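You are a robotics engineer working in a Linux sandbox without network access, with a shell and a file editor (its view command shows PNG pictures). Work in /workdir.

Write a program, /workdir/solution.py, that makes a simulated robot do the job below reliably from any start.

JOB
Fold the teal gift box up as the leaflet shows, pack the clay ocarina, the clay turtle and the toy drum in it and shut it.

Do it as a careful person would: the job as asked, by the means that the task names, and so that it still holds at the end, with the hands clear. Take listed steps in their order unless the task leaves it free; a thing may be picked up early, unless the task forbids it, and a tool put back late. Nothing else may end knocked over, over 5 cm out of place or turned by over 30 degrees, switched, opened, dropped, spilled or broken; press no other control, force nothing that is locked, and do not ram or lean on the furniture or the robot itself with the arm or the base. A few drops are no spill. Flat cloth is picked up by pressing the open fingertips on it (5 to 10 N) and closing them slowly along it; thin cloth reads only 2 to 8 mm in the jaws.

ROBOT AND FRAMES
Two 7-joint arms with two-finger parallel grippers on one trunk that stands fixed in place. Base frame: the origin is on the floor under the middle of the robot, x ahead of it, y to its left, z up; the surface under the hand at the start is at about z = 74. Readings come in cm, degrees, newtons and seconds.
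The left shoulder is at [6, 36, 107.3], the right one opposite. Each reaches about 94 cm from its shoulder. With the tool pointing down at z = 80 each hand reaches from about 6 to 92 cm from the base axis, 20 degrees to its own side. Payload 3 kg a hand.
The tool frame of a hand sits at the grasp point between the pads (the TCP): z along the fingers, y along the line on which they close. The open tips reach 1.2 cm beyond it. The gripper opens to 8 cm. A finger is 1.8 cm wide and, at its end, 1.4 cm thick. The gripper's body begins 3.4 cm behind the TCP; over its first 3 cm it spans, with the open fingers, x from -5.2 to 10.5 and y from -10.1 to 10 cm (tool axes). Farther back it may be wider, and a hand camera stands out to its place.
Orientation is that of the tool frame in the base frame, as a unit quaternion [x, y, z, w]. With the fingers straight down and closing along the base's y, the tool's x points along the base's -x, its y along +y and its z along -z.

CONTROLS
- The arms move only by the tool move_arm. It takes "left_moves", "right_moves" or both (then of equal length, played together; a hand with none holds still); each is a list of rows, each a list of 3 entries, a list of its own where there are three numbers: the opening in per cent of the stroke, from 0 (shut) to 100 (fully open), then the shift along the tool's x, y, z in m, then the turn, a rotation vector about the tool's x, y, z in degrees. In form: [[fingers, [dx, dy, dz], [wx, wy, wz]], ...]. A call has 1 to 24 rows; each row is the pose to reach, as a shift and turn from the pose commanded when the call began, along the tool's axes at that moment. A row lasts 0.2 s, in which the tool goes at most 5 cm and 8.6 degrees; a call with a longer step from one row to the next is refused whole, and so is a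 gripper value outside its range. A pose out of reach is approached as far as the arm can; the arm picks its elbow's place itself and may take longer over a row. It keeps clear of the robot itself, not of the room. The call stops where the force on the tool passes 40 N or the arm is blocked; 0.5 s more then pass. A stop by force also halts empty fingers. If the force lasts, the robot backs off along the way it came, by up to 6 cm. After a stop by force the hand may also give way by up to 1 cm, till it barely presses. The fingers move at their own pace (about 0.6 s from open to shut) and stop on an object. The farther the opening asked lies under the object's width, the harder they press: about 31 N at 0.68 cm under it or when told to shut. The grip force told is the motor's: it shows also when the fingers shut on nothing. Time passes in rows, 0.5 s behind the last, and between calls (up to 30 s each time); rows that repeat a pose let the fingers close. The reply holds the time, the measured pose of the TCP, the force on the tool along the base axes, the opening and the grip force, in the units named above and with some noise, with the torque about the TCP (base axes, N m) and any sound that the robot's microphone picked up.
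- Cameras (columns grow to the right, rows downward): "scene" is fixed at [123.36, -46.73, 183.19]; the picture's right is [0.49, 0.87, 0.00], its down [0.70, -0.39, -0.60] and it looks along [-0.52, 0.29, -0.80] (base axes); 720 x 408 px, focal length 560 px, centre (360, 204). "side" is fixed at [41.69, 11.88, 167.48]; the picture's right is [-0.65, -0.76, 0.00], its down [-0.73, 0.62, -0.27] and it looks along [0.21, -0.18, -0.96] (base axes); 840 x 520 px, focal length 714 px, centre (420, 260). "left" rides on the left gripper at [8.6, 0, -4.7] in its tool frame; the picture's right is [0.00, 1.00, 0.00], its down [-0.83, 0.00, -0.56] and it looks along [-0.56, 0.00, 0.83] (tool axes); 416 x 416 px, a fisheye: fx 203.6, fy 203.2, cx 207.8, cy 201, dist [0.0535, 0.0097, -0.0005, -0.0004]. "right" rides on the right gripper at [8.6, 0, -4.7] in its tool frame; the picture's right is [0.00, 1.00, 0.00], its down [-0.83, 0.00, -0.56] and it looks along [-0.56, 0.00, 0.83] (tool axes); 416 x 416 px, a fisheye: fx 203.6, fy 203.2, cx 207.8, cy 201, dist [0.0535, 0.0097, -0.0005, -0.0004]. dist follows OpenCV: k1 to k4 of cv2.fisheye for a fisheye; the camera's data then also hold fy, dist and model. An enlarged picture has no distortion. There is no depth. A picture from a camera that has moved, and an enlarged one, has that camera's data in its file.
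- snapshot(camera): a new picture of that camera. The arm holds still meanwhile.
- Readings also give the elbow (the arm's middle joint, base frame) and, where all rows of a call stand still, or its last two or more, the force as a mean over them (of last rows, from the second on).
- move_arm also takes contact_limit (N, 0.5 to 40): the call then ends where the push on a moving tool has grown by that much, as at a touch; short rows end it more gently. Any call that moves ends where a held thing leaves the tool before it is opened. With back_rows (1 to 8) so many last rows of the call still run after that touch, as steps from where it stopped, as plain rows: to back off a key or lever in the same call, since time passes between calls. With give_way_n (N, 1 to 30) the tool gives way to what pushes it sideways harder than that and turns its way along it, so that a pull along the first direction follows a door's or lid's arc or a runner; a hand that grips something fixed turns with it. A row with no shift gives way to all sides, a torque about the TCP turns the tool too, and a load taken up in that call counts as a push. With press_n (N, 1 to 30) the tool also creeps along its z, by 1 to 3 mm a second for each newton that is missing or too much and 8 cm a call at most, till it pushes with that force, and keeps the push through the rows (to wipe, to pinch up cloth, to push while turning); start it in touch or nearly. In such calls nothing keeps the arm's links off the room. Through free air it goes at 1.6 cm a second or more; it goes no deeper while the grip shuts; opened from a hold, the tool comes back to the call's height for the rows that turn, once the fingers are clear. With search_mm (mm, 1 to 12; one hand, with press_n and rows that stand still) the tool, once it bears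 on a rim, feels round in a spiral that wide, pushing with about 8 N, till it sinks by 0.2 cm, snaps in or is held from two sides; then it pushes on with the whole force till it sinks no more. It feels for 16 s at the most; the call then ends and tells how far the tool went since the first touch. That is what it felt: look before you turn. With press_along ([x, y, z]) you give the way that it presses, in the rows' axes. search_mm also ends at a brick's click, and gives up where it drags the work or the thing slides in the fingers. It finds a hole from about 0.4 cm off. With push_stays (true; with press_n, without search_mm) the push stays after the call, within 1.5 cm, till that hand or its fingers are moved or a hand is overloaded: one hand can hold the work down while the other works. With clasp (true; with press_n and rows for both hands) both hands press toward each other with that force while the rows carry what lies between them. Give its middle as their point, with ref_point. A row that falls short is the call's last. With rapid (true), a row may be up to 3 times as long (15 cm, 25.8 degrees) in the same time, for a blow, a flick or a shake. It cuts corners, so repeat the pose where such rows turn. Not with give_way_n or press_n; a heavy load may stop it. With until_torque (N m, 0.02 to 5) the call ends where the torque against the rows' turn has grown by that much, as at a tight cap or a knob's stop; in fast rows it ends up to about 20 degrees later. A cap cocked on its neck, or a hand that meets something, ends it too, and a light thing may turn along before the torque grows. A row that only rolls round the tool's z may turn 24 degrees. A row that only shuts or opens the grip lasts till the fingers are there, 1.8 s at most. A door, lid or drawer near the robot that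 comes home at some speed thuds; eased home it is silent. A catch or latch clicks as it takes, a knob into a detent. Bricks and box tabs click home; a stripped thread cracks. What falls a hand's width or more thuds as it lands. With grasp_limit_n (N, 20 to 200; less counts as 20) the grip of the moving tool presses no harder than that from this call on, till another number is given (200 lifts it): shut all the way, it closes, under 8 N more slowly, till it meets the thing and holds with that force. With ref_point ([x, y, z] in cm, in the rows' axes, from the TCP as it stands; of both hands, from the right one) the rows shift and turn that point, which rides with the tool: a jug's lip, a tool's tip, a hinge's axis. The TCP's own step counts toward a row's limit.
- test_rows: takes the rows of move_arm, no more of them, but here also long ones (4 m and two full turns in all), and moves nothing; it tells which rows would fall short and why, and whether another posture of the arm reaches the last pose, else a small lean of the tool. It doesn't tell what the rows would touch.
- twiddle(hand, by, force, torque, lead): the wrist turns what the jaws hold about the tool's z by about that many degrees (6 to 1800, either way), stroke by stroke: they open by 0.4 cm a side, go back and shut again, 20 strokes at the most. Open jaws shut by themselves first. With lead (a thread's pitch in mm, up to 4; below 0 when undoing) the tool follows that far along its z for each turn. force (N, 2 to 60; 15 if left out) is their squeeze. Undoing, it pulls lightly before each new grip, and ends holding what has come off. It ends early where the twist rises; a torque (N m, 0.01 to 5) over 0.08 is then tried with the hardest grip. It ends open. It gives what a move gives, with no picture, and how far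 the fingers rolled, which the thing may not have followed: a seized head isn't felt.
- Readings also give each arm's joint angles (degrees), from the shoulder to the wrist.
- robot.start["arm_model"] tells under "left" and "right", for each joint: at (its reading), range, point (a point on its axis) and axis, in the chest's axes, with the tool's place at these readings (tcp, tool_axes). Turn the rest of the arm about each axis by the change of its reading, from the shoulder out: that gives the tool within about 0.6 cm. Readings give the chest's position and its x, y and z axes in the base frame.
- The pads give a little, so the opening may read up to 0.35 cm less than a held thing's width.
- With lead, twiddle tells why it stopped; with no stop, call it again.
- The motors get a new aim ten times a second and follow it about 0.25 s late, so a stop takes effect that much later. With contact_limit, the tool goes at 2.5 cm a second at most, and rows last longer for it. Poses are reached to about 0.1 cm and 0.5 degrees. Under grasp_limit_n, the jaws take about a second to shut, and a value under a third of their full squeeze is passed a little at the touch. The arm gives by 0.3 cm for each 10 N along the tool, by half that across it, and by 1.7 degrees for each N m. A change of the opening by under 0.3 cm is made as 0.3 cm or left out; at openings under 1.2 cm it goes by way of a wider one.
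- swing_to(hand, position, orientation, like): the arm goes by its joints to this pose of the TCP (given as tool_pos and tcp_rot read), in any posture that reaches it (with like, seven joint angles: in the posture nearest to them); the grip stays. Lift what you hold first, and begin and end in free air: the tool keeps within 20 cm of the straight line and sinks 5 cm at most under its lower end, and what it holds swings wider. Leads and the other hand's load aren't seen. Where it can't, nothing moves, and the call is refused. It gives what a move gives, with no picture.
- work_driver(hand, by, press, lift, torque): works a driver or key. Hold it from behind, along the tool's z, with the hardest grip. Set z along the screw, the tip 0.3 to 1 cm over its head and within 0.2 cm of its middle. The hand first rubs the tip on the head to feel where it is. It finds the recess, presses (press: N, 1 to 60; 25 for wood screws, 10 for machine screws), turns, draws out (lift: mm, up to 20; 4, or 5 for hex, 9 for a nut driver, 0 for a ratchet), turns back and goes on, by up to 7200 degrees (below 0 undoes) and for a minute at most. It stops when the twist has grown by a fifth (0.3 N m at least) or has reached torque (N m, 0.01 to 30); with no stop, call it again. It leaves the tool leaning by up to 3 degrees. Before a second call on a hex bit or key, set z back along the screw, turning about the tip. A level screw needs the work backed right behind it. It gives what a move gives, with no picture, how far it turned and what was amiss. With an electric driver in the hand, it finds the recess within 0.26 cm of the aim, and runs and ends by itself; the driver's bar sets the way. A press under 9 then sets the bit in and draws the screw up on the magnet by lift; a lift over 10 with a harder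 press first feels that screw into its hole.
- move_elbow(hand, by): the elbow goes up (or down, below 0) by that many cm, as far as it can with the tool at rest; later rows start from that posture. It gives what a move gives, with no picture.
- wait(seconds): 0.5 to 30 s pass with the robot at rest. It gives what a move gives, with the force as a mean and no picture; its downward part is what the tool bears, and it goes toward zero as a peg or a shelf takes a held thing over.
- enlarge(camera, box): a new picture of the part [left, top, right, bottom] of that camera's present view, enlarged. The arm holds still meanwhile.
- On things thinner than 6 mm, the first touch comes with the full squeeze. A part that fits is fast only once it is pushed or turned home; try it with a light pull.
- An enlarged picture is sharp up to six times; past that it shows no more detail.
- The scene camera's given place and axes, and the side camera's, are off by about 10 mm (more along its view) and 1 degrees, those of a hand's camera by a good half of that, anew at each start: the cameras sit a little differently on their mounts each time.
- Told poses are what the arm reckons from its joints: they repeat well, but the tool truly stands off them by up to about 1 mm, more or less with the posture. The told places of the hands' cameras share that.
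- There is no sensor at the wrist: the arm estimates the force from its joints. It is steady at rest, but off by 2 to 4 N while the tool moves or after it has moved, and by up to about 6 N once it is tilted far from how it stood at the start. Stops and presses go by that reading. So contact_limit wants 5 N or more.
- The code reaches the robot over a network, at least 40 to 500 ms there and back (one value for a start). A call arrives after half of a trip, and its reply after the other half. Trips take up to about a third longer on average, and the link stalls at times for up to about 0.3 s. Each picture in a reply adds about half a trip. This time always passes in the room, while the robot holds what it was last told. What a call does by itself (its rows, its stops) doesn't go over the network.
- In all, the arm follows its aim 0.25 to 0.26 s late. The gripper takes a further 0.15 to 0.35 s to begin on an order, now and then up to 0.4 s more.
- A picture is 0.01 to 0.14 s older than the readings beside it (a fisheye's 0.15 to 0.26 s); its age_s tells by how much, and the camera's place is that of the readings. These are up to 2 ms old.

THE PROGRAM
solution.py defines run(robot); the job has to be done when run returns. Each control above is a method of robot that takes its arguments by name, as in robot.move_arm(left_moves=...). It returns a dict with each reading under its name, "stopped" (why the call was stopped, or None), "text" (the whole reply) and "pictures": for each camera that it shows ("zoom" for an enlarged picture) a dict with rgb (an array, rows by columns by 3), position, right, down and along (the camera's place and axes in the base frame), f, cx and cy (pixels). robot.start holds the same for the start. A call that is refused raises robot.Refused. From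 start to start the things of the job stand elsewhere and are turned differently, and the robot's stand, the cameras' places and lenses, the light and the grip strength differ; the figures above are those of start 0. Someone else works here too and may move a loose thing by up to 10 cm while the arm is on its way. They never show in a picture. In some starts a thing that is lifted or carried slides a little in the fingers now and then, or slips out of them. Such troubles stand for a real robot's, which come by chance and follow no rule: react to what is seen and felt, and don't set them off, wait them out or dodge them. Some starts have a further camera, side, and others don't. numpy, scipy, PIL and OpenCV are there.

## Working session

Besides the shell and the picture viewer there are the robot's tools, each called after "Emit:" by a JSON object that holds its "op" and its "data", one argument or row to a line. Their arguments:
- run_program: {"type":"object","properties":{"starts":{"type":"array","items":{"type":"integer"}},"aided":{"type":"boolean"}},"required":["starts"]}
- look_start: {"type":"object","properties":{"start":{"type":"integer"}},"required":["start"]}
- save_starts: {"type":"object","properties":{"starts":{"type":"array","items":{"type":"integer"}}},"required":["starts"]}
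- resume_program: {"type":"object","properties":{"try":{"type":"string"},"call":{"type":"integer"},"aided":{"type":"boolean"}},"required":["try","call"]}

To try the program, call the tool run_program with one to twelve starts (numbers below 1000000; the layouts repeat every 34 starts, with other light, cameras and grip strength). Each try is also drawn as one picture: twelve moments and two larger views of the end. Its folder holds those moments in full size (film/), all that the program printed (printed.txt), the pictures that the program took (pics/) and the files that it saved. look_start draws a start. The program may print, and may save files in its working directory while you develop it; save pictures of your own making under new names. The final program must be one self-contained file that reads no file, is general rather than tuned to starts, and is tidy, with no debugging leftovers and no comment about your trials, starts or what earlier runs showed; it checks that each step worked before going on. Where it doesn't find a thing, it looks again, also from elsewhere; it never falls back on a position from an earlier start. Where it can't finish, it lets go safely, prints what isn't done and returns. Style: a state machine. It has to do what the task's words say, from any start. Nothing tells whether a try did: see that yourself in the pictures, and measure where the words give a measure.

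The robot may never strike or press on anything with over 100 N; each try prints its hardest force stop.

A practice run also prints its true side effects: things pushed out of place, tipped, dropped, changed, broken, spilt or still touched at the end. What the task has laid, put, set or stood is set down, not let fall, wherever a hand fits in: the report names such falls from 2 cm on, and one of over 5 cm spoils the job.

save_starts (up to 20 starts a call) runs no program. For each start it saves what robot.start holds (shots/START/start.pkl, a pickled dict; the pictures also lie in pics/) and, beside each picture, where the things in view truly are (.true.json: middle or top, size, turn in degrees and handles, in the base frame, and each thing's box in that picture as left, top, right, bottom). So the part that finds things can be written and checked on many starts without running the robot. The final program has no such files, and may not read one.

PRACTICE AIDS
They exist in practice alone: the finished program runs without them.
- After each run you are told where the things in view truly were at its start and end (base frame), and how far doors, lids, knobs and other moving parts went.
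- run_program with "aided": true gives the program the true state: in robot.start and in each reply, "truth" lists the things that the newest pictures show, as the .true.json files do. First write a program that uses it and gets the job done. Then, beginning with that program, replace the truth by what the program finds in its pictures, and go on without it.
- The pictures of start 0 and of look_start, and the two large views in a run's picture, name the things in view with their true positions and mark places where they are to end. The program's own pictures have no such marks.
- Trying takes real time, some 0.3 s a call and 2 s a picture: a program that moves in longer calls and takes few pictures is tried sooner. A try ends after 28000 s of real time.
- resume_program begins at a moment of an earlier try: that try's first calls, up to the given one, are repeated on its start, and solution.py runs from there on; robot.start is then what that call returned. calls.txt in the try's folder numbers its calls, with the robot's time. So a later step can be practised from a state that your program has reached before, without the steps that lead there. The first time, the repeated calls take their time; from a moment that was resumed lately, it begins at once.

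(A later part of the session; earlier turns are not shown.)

```bash
cd /workdir && for s in 34 58; do echo "=== $s"; grep -E "STATE|LOOK|##|DESK" runs/060_start$s/log.txt | cut -c1-150 | awk '/^STATE/{printf "%s %s %s %s| ", $2,$3,$4,$5; next} {print}' | cut -c1-200; done; grep -B3 -A3 "out of reach" runs/060_start34/log.txt | cut -c1-420 | grep -v -E "resync|TOYS" | head -30
```

```text
=== 34
survey call 0 t0| DESK 28.5 -33.0 [ 58.32 -15.08 268.63] {'left': array([ 0.68,  0.32, -0.64, -0.34, -0.24, -0.06]), 'right': array([ 0.43, -0.15, -0.28,  0.14,  0.44, 
place call 12 t14| LOOK 22 (43.0 -9.3 270.4) mis 0.020 cpu 0.1 err 0.09 0.02 0.4 
sides call 22 t35| LOOK 43 (43.0 -9.3 270.2) mis 0.040 cpu 0.2 err 0.05 -0.02 0.2 ls=-0/0 rs=82/81
sides call 43 t79| LOOK 68 (43.0 -9.3 270.3) mis 0.066 cpu 1.6 err 0.01 -0.02 0.3 ls=82/82 rs=81/81
sides call 68 t126| ears call 68 t126| LOOK 86 (43.0 -9.4 270.5) mis 0.048 cpu 0.3 err 0.03 0.02 0.5 ls=83/82 rs=76/73 lbe=-18/-20 lfe=-19/-20 rbe=90/86 rfe=85/85
ears call 86 t170| LOOK 104 (42.9 -9.4 270.4) mis 0.048 cpu 0.3 err 0.04 -0.02 0.4 ls=76/73 rs=84/82 lbe=88/84 lfe=85/85 rbe=91/86 rfe=86/84
ears call 104 t213| front wall call 104| LOOK 129 (43.2 -9.4 269.6) mis 0.050 cpu 0.3 err 0.01 -0.06 -0.4 ls=76/73 rs=84/82 fw=2/0 wt=34/38 iw=8/4
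front wall call 129| ## Trouble with front wall: the left hand fell short of its pose
LOOK 143 (47.0 -9.5 269.8) mis 0.044 cpu 1.6 err -0.03 -0.07 -0.2 ls=76/73 rs=83/82 fw=33/33 wt=38/39 iw=5/5
front wall call 143| inner wall call 143| ## Trouble with inner wall: the right hand slipped off the ears
LOOK 153 (46.4 -8.0 269.0) mis 0.038 cpu 0.3 err 0.05 -0.00 0.0 ls=86/83 rs=83/82 fw=32/31 wt=38/38 iw=5/5
inner wall call 153| LOOK 180 (46.4 -8.1 268.6) mis 0.037 cpu 0.3 err 0.04 0.01 -0.4 ls=94/92 rs=90/89 fw=91/90 wt=74/82 iw=18/97
inner wall call 180| tabs call 180 t374| back wall call 180| LOOK 190 (38.5 -6.5 269.8) mis 0.037 cpu 0.1 err -0.03 0.02 -0.2 bw=-1/0 l=1/-0 f=-1/0 lw=1/0 rw=-1/0
back wall call 190| LOOK 218 (38.3 -6.3 269.2) mis 0.040 cpu 0.3 err 0.04 -0.03 0.2 bw=-1/-0 l=1/0 f=45/47 lw=1/0 rw=0/0
back wall call 218| LOOK 235 (38.5 -6.3 268.3) mis 0.036 cpu 0.3 err 0.01 -0.01 0.3 bw=3/-0 l=33/34 f=43/40 lw=1/0 rw=-1/0
back wall call 235| ## Trouble with back wall: the right hand fell short of its pose
## While letting go: the right hand fell short of its pose
## Trouble with back wall: the right hand fell short of its pose
## While letting go: the right hand fell short of its pose
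## Trouble with back wall: the right hand fell short of its pose
## While letting go: the right hand fell short of its pose
## Trouble with back wall: the right hand fell short of its pose
## While letting go: the right hand fell short of its pose
=== 58
survey call 0 t0| DESK 23.5 -17.5 [ 55.41  -0.2  239.  ] {'left': array([-0.03,  0.06,  0.13, -0.15, -0.1 ,  0.78]), 'right': array([-0.68,  0.33,  0.91,  0.47,  0.  , 
place call 11 t16| LOOK 23 (42.5 -4.8 265.3) mis 0.013 cpu 0.1 err -0.07 0.11 0.3 
sides call 23 t44| LOOK 44 (42.6 -4.8 265.3) mis 0.038 cpu 0.2 err -0.12 0.06 0.3 ls=1/0 rs=81/82
sides call 44 t91| LOOK 67 (42.6 -4.8 265.3) mis 0.062 cpu 1.7 err -0.17 0.12 0.3 ls=82/82 rs=82/82
sides call 67 t140| ears call 67 t140| LOOK 85 (42.6 -4.7 265.4) mis 0.028 cpu 0.3 err -0.13 0.07 0.4 ls=82/82 rs=74/72 lbe=-18/-20 lfe=-20/-20 rbe=91/89 rfe=86/86
ears call 85 t187| LOOK 103 (42.6 -4.5 265.2) mis 0.024 cpu 0.3 err -0.08 0.11 0.2 ls=73/72 rs=82/81 lbe=88/86 lfe=85/85 rbe=91/88 rfe=87/86
ears call 103 t232| front wall call 103| LOOK 126 (42.7 -4.6 264.8) mis 0.026 cpu 0.2 err -0.08 0.15 -0.2 ls=73/72 rs=83/81 fw=-0/-0 wt=12/10 iw=2/2
front wall call 126| LOOK 147 (42.8 -4.5 264.0) mis 0.022 cpu 0.2 err -0.17 0.13 -0.0 ls=73/72 rs=83/81 fw=2/1 wt=33/39 iw=9/3
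front wall call 147| ## Trouble with front wall: the left hand fell short of its pose
LOOK 162 (47.2 -5.0 -95.6) mis 0.025 cpu 1.8 err -0.15 0.14 0.4 ls=73/72 rs=83/81 fw=35/34 wt=37/38 iw=3/2
front wall call 162| inner wall call 162| LOOK 212 (47.1 -3.7 -96.4) mis 0.026 cpu 0.3 err -0.14 0.05 -0.4 ls=93/92 rs=90/88 fw=91/90 wt=67/73 iw=25/106
inner wall call 212| tabs call 212 t463| LOOK 226 (47.0 -3.7 -96.6) mis 0.029 cpu 0.3 err -0.19 0.12 0.4 ls=92/91 rs=89/89 fw=91/90 wt=73/86 iw=21/93
tabs call 226 t490| back wall call 226| LOOK 235 (43.1 -4.3 -90.0) mis 0.032 cpu 0.1 err -0.15 0.01 -0.0 bw=0/-0 l=-0/0 f=-2/0 lw=0/0 rw=-1/0
back wall call 235| LOOK 264 (43.0 -4.0 -91.1) mis 0.031 cpu 0.3 err -0.12 0.07 -0.1 bw=-0/-0 l=0/0 f=46/45 lw=1/0 rw=0/0
back wall call 264| LOOK 282 (42.9 -4.0 -92.2) mis 0.033 cpu 0.2 err -0.12 0.09 -0.2 bw=17/17 l=18/19 f=49/48 lw=1/0 rw=1/0
back wall call 282| wings call 282 t606| LOOK 313 (43.0 -3.7 -93.7) mis 0.030 cpu 0.3 err -0.17 0.03 0.3 bw=17/17 l=11/11 f=48/47 lw=88/88 rw=1/0
wings call 313 t669| LOOK 341 (42.7 -3.9 -92.1) mis 0.036 cpu 0.3 err -0.17 0.10 -0.1 bw=17/17 l=10/11 f=48/47 lw=89/88 rw=92/89
wings call 341 t728| pack call 341 t728| LOOK 357 (42.7 -3.9 -92.2) mis 0.036 cpu 0.1 err -0.20 0.09 -0.2 bw=17/17 l=10/11 f=48/47 lw=89/88 rw=92/89
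pack call 357 t759| LOOK 372 (42.7 -3.9 -92.2) mis 0.040 cpu 0.2 err -0.17 0.11 -0.2 bw=17/17 l=10/11 f=49/47 lw=89/88 rw=92/89
pack call 372 t791| LOOK 389 (42.7 -3.9 -92.2) mis 0.047 cpu 0.2 err -0.19 0.10 -0.2 bw=17/17 l=11/11 f=48/47 lw=89/88 rw=91/89
pack call 389 t830| shut call 389 t830| ## Trouble with shut: stopped in row 14 (right hand): the held thing left the tool; the commanded pose is now the measured one
## While letting go: stopped in row 2 (right hand): the held thing left the tool; the commanded pose is now the measured one
LOOK 409 (42.6 -3.8 269.2) mis 0.067 cpu 2.0 err -0.10 0.16 0.2 bw=39/59 l=43/36 f=105/54 lw=99/88 rw=99/88
shut call 409 t880| ## Trouble with shut: stopped in row 5 (right hand): the force on the tool passed its limit at 46 N (the readings are from after the stop); the comman
LOOK 428 (41.4 -3.6 269.3) mis 0.083 cpu 2.1 err -0.14 0.12 0.3 bw=46/55 l=33/36 f=114/54 lw=98/89 rw=98/89
shut call 428 t923| ## Trouble with shut: stopped in row 11 (right hand): the force on the tool passed its limit at 41 N (the readings are from after the stop); the comma
LOOK 443 (38.4 -3.4 264.3) mis 0.081 cpu 2.1 err -0.17 0.08 -0.7 bw=45/44 l=31/35 f=126/54 lw=92/82 rw=93/84
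shut call 443 t956| ## Trouble with shut: stopped in row 11 (right hand): the force on the tool passed its limit at 52 N (the readings are from after the stop); the comma
## Trouble with shut: the left hand fell short of its pose
## While letting go: the left hand fell short of its pose
  136 t281 grip/send  L(0.12 -12.39 2.45|-2 5 3|0.3) wt=68 iw=16
  137 t287 raise_front/send  L(0.12 -8.30 7.14|0 -2 2|0.3) box 0.0 0.1 t2 fw=68 wt=33 iw=2
  138 t288 raise_front/send  L(0.10 -8.15 7.27|-0 -3 2|0.3) box 0.0 0.1 t2  q [42.9, 24.8, 11.5, 125.3, 14.4, 36.4, -48.5] [-2.5, 41.4, 23.1, 115.6, -4.7, 27.3, -160.6] left hand out of reach, approached as far as the arm can: row 1 (row 1: the arm would meet the other arm; short by 0.3 cm and 0.0 degrees)
## Trouble with front wall: the left hand fell short of its pose
  139 t289 let_go/send  L(0.01 -7.93 7.21|-2 1 2|1.3) R(-2.87 16.56 1.41|-0 0 -1|0.0) box -0.1 3.7 t0 fw=38 wt=41 iw=6
--
  244 t516 raise_back/send  R(-3.01 4.88 19.78|-2 1 -0|0.3) box -0.1 1.1 t20 bw=18 l=84 f=-17
  245 t521 raise_back/send  R(-3.13 22.12 10.45|1 -1 0|0.3) box -0.1 1.1 t3 bw=-8 l=53 f=81
  246 t523 raise_back/send  R(-3.07 23.42 10.95|0 -2 1|7.0) box -0.2 0.9 t3 l=38 f=32
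  247 t524 raise_back/send  R(-3.15 23.32 15.48|-0 -1 -1|7.0) box -0.2 0.9 t3  q [-81.7, -18.5, 136.7, 159.2, -11.3, -2.7, 67.7] [34.0, 35.7, -14.2, 90.4, -164.1, -32.8, 102.4] right hand out of reach, approached as far as the arm can: row 2 (row 2: joint 5, 6 at its end (1 is at the shoulder); short by 2.5 cm and 1.0 degrees
## Trouble with back wall: the right hand fell short of its pose
  248 t525 let_go/send  L(10.71 -6.95 6.62|-0 1 1|8.0) R(-3.26 23.23 16.36|-0 1 0|7.0) box -0.2 0.6 t0 l=34 q [-74.1, -15.4, 129.0, 159.7, -12.5, 1.6, 67.6] [34.4, 34.3, -14.7, 91.4, -164.1, -32.6, 102.3] right hand out of reach, approached as far as the arm can: row 1 (row 1: joint 5, 6 at its end (1 is at the shoulder); short by 1.1 cm and 1.0 degrees
## While letting go: the right hand fell short of its pose
  249 t526 rise/send  L(11.45 -7.01 9.72|-1 1 3|8.0) R(-3.51 23.12 17.34|1 -0 -0|7.0) box -0.2 0.6 t0  q [-52.7, -8.3, 103.6, 161.0, -25.4, 7.9, 75.0] [34.1, 32.9, -14.7, 92.2, -163.8, -32.8, 101.7] right hand out of reach, approached as far as the arm can: row 1 (row 1: joint 5, 6 at its end (1 is at the shoulder); short by 2.2 cm and 1.0 degrees
## Trouble with back wall: the right hand fell short of its pose
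  250 t527 let_go/send  L(11.47 -6.94 11.78|2 0 2|8.0) R(-3.52 23.02 18.19|0 -0 -1|7.0) box -0.2 0.6 t0  q [-18.5, -6.6, 69.3, 161.3, -25.3, 12.2, 74.0] [34.5, 31.6, -15.0, 93.1, -163.8, -32.6, 101.5] right hand out of reach, approached as far as the arm can: row 1 (row 1: joint 5, 6 at its end (1 is at the shoulder); short by 1.1 cm and 1.0 degrees
## While letting go: the right hand fell short of its pose
  251 t528 rise/send  L(12.50 -7.08 15.93|0 0 2|8.0) R(-3.85 22.96 19.19|2 -0 -2|7.0) box -0.2 0.6 t0  q [9.5, -16.6, 46.0, 163.8, -0.4, 18.7, 53.9] [35.0, 30.4, -15.8, 93.6, -164.1, -33.0, 101.6] right hand out of reach, approached as far as the arm can: row 1 (row 1: joint 5, 6 at its end (1 is at the shoulder); short by 3.4 cm and 1.0 degrees
## Trouble with back wall: the right hand fell short of its pose
  252 t529 let_go/send  L(12.50 -7.05 17.98|-2 2 1|8.0) R(-3.84 22.86 19.98|-0 -1 -0|7.0) box -0.2 0.6 t0  q [14.1, -20.4, 41.9, 163.3, 3.7, 22.9, 50.4] [35.5, 29.2, -16.2, 94.2, -164.2, -32.8, 101.7] right hand out of reach, approached as far as the arm can: row 1 (row 1: joint 5, 6 at its end (1 is at the shoulder); short by 1.1 cm and 1.0 degrees
## While letting go: the right hand fell short of its pose
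  253 t530 views_from/send  L(12.64 -5.75 18.82|-1 1 3|8.0) R(-4.39 22.20 20.26|1 -1 0|7.0) box -0.2 0.6 t0  q [17.4, -19.3, 35.5, 162.2, 4.9, 23.5, 38.6] [35.1, 27.7, -16.1, 96.1, -163.9, -32.7, 100.9] right hand out of reach, approached as far as the arm can: row 1 (row 1: joint 5, 6 at its end (1 is at the shoulder); short by 0.8 cm and 2.0 degrees
## Trouble with back wall: the right hand fell short of its pose
  254 t531 let_go/send  L(12.65 -5.76 20.83|-0 0 1|8.0) R(-4.46 22.07 21.09|0 0 -0|8.0) box -0.2 0.6 t0 bw=-1 q [19.4, -22.9, 33.6, 161.4, 7.0, 27.8, 36.9] [35.6, 26.4, -16.5, 96.9, -164.1, -32.5, 100.9] right hand out of reach, approached as far as the arm can: row 1 (row 1: joint 5, 6 at its end (1 is at the shoulder); short by 1.2 cm and 1.0 degrees
## While letting go: the right hand fell short of its pose
  255 t532 views_from/send  L(12.92 -4.44 21.49|-0 -0 1|8.0) R(-4.93 21.29 21.29|2 -0 0|8.0) box -0.2 0.6 t0  q [21.3, -21.5, 28.7, 159.8, 7.2, 28.8, 26.2] [35.9, 25.3, -16.9, 98.4, -164.3, -32.8, 100.9] right hand out of reach, approached as far as the arm can: row 1 (row 1: joint 5, 6 at its end (1 is at the shoulder); short by 0.8 cm and 2.0 degrees
STOPPED
END t532 rs=90 rfe=90 fw=89 rbe=86 wt=86 iw=93 bw=-1 ls=89 lfe=90 rw=0 lbe=79 lw=0 l=34 f=31
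```

View /workdir/runs/060_start34/film.png

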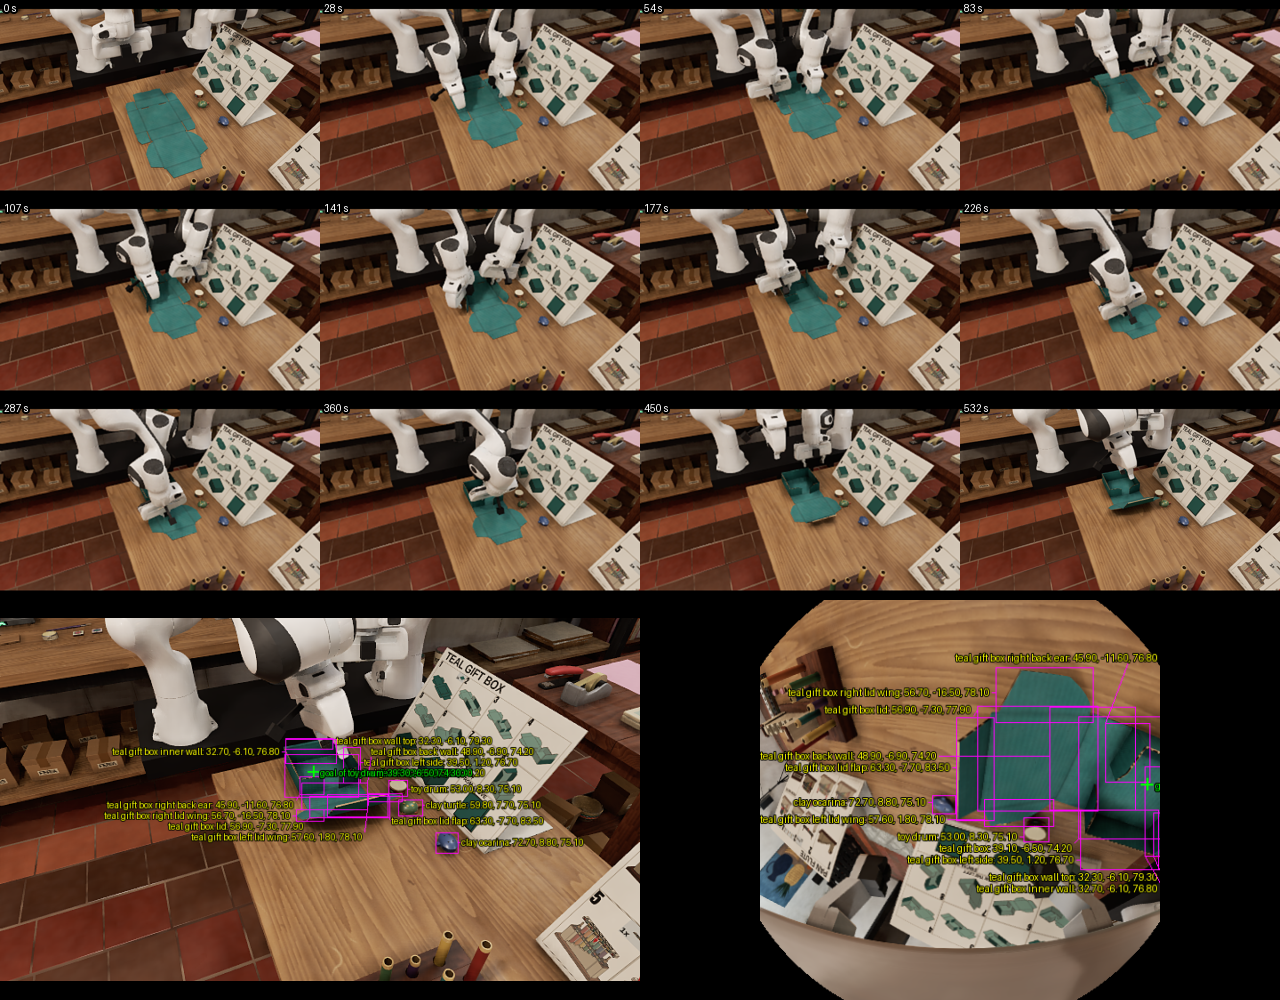

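```bash
cd /workdir && wc -l src/*.py && cat src/a_head.py src/b_arms.py
```

```text
   44 src/a_head.py
  199 src/b_arms.py
   93 src/c_box.py
  237 src/d_eyes.py
  162 src/e_plan.py
  437 src/f_steps.py
  327 src/g_job.py
 1499 total
"""Fold the teal gift box, pack three toys in it and shut it.

Lengths are in cm, angles in degrees. Box work is described in the box's own frame:
U across the box toward the robot's left, Y from the front wall toward the lid, Z up from the table.
"""
from collections import Counter, namedtuple

import cv2
import numpy as np
from scipy.ndimage import map_coordinates
from scipy.spatial.transform import Rotation

HANDS = ('left', 'right')
SIDE = {'left': 1, 'right': -1}
OTHER = {'left': 'right', 'right': 'left'}
TABLE = 74.0
LEAFLET_LEAN = 0.5      # the leaflet leans away to the left by at least this much for each cm of height


def vec(*values):
    return np.array(values, float)


def sind(angle):
    return np.sin(np.radians(angle))


def cosd(angle):
    return np.cos(np.radians(angle))


def unit(angle):
    return vec(cosd(angle), sind(angle))


def steps(start, end, size):
    """Values from just after start up to end, at most size apart."""
    return np.linspace(start, end, int(np.ceil(abs(end - start) / size - 1e-6)) + 1)[1:]


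class Failed(Exception):
    """A step did not go as planned; the state machine looks again and decides."""


# ---------------------------------------------------------------- arms

TIP = 1.25              # fingertips beyond the TCP
FINGER = 1.25           # from a finger's pad to its back
HALF_WIDTH = 0.9        # half a finger's width
GRASP_LEVEL = 0.45      # fingertips over the floor when they take a toy
WRIST = 21.0            # wrist above the TCP, along the tool
REACH = 78.0            # comfortable distance from shoulder to wrist
ELBOW_ROOM = 28.5       # nearer to the trunk than this, two hands get in each other's way
SHOULDER = {'left': vec(6, 36, 107.3), 'right': vec(6, -36, 107.3)}
MID_HEADING = {'left': 95.0, 'right': 230.0}    # middle of each wrist's travel
ELBOWS_UP = {'left': 15.0, 'right': 22.0}       # third joint, for elbows that stand up and only a little out
ELBOWS_OUT = {'left': 42.0, 'right': 42.0}      # the same, for forearms that keep apart close to the trunk
DOWN = np.diag([1.0, -1.0, -1.0])

Pose = namedtuple('Pose', 'place axes opening')


def attitude(head, lean, roll):
    """Upright axes turned to a heading, leaned toward it and rolled toward its left."""
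    return Rotation.from_euler('ZXY', [head, -roll, lean], degrees=True).as_matrix()


def hand_angles(hand, axes):
    """Heading (within the wrist's travel), lean and roll of a tool orientation."""
    head, roll, lean = Rotation.from_matrix(axes @ DOWN).as_euler('ZXY', degrees=True)
    return vec((head - MID_HEADING[hand] + 180) % 360 + MID_HEADING[hand] - 180, lean, -roll)


def stretch(hand, pose):
    """Distance from the shoulder to the wrist in that pose."""
    return np.linalg.norm(pose.place - WRIST * pose.axes[:, 2] - SHOULDER[hand])


def safe_drop(z):
    """How far the TCP may sink in one row from that height, so that a thing in its way is not struck hard."""
    return max(0.85, (z - TABLE - 8) / 2)


class Frame:
    """A frame on the table. With mirror set its first axis is flipped."""

    def __init__(self, x, y, yaw=0.0, mirror=False, z=TABLE):
        self.origin = vec(x, y, z)
        self.axes = attitude(yaw, 0, 0) @ np.diag([-1.0 if mirror else 1.0, 1.0, 1.0])

    def world(self, points):
        return self.origin + np.asarray(points, float) @ self.axes.T

    def local(self, points):
        return (np.asarray(points, float) - self.origin) @ self.axes

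    def pose(self, point, head, lean=0.0, roll=0.0, opening=0.0, ahead=0.0, aside=0.0):
        """The pose that puts one spot of the fingertips' plane at point.

        The camera side of the hand faces head. The spot lies ahead (toward head) and aside
        (toward head + 90) of the middle between the tips.
        """
        turn = self.axes @ attitude(head, lean, roll)
        x, z = turn[:, 0], -turn[:, 2]
        return Pose(self.world(point) - turn @ vec(ahead, aside, -TIP), np.c_[x, np.cross(z, x), z], opening)


class Arms:
    """Moves the hands through poses given in the base frame and keeps the latest readings."""

    def __init__(self, robot):
        self.robot = robot
        self.reply = robot.start
        self.aim = {hand: self.measured(hand) for hand in HANDS}
        self.stale = set()      # hands whose aim was last taken from a reading under load
        self.clicks = 0
        self.upset = False

    def measured(self, hand):
        axes = Rotation.from_quat(self.reply[hand + '_tcp_rot']).as_matrix()
        return Pose(vec(*self.reply[hand + '_tool_pos']), axes, min(8.0, self.opening(hand)))

    def opening(self, hand):
        return self.reply[hand + '_opening']

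    def grips(self, hand):
        return self.opening(hand) > self.aim[hand].opening + 0.1 and self.reply[hand + '_grasp_force'] > 5

    def holds_toy(self, hand):
        return self.grips(hand) and self.aim[hand].opening == 0 and self.opening(hand) > 2.5

    def force(self, hand):
        return vec(*self.reply[hand + '_contact_force'])

    def tips(self, hand):
        pose = self.measured(hand)
        return pose.place + TIP * pose.axes[:, 2]

    def shifted(self, hand, shift, opening=None):
        aim = self.aim[hand]
        return Pose(aim.place + shift, aim.axes, aim.opening if opening is None else opening)

    def raised(self, hand, by, opening=None):
        return self.shifted(hand, vec(0, 0, by), opening)

    def between(self, hand, start, end):
        return self._rows({hand: [end]}, 2, 15, {hand: start})[hand]

    def _rows(self, ways, step, turn, starts):
        """Cuts the ways into short rows, the same number for each hand."""
        rows = {hand: [] for hand in ways}
        last = dict(starts)
        for index in range(len(next(iter(ways.values())))):
            legs = {}
            for hand, way in ways.items():
                legs[hand] = [np.r_[pose.place, hand_angles(hand, pose.axes), pose.opening]
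                              for pose in (last[hand], way[index])]
                last[hand] = way[index]
            count = 1
            for a, b in legs.values():
                dh, dl, dr = np.abs(b - a)[3:6]
                angle = np.sqrt(dh ** 2 + dl ** 2 + dr ** 2 + 2 * dh * dl * sind(max(abs(a[5]), abs(b[5]))))
                count = max(count, int(np.ceil(max(np.linalg.norm((b - a)[:3]) / step, angle / turn) - 1e-6)))
            share = 0.0
            while share < 1 - 1e-6:
                share = min(1.0, share + 1 / count,
                            *[share + safe_drop(a[2] + (b[2] - a[2]) * share) / (a[2] - b[2])
                              for a, b in legs.values() if b[2] < a[2]])
                for hand, (a, b) in legs.items():
                    v = a + (b - a) * share
                    rows[hand].append(Pose(v[:3], attitude(*v[3:6]) @ DOWN, v[6]))
        return rows

    def _send(self, rows, options):
        """One call of move_arm; the aims follow what the robot then holds."""
        moves = {}
        for hand, poses in rows.items():
            place, axes, _ = self.aim[hand]
            moves[hand + '_moves'] = [
                [float(np.clip(pose.opening * 12.5, 0, 100)), ((pose.place - place) @ axes / 100).tolist(),
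                 np.degrees(Rotation.from_matrix(axes.T @ pose.axes).as_rotvec()).tolist()] for pose in poses]
        self.reply = self.robot.move_arm(**moves, **options)
        self.clicks += sum(line.count('click') for line in self.reply['text'].splitlines() if line.startswith('heard'))
        stop = self.reply['stopped'] or ''
        gentle = 'press_n' in options or 'as much' in stop or 'grasp_limit_n' in options and 'left the tool' in stop
        trouble = stop if stop and not gentle else None
        for hand, poses in rows.items():
            goal, now = poses[-1], self.measured(hand)
            short = hand + ' hand out of reach' in self.reply['text']
            off = np.linalg.norm(goal.place - now.place)
            turned = np.degrees(Rotation.from_matrix(goal.axes.T @ now.axes).magnitude())
            if stop or gentle or short:
                self.aim[hand] = Pose(now.place, goal.axes if gentle and turned < 1.7 else now.axes, goal.opening)
                self.stale.add(hand)
                if short and not stop and off > 0.7:
                    trouble = 'the %s hand fell short of its pose' % hand
                continue
            free = np.linalg.norm(goal.place - self.aim[hand].place) > 1 and np.linalg.norm(self.force(hand)) < 4.5
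            if free and (hand in self.stale or off > 0.25 or turned > 0.9):
                goal = Pose(now.place, now.axes if turned > 0.9 else goal.axes, goal.opening)
                self.stale.discard(hand)
            self.aim[hand] = goal
        if trouble:
            raise Failed(trouble)
        return bool(stop)

    def move(self, ways, step=4.5, turn=8.0, **options):
        """Plays equally long lists of poses together. Tells whether a touch ended the move."""
        rows = self._rows(ways, step, turn, self.aim)
        if len(next(iter(rows.values()))) <= 24:
            return self._send(rows, options)
        if self._send({hand: poses[:24] for hand, poses in rows.items()}, options):
            return True
        return self.move({hand: poses[24:] for hand, poses in rows.items()}, 4.9, 8.5, **options)

    def set_elbows(self, rolls):
        """Brings the elbows, which wander, to that posture. The hands have to be in free air."""
        for hand, aim in self.aim.items():
            angles = vec(*self.reply[hand + '_joint angles'])
            off = angles[2] - rolls[hand]
            if abs(off) > 12:
                angles[[0, 2, 4]] += off, -off, -angles[4]
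                self.reply = self.robot.swing_to(hand=hand, position=aim.place.tolist(), like=angles.tolist(),
                                                 orientation=Rotation.from_matrix(aim.axes).as_quat().tolist())

    def go(self, hand, *poses, **options):
        return self.move({hand: poses}, **options)

    def touch(self, hand, goal, step=0.3):
        """Goes toward goal till the hand meets something."""
        return self.go(hand, goal, step=step, contact_limit=5)

    def press(self, hand, force, way=None, stay=False):
        """Presses straight down with that force, on the spot or along a way."""
        aim = self.aim[hand]
        self.go(hand, *way or [aim] * 4, press_n=force, push_stays=stay, press_along=(-aim.axes[2]).tolist())

    def grip(self, hand, pose, force):
        """Shuts the fingers in that pose and tells the width of what they hold."""
        self.go(hand, *[pose._replace(opening=0.0)] * 2, grasp_limit_n=force)
        return self.opening(hand)
```

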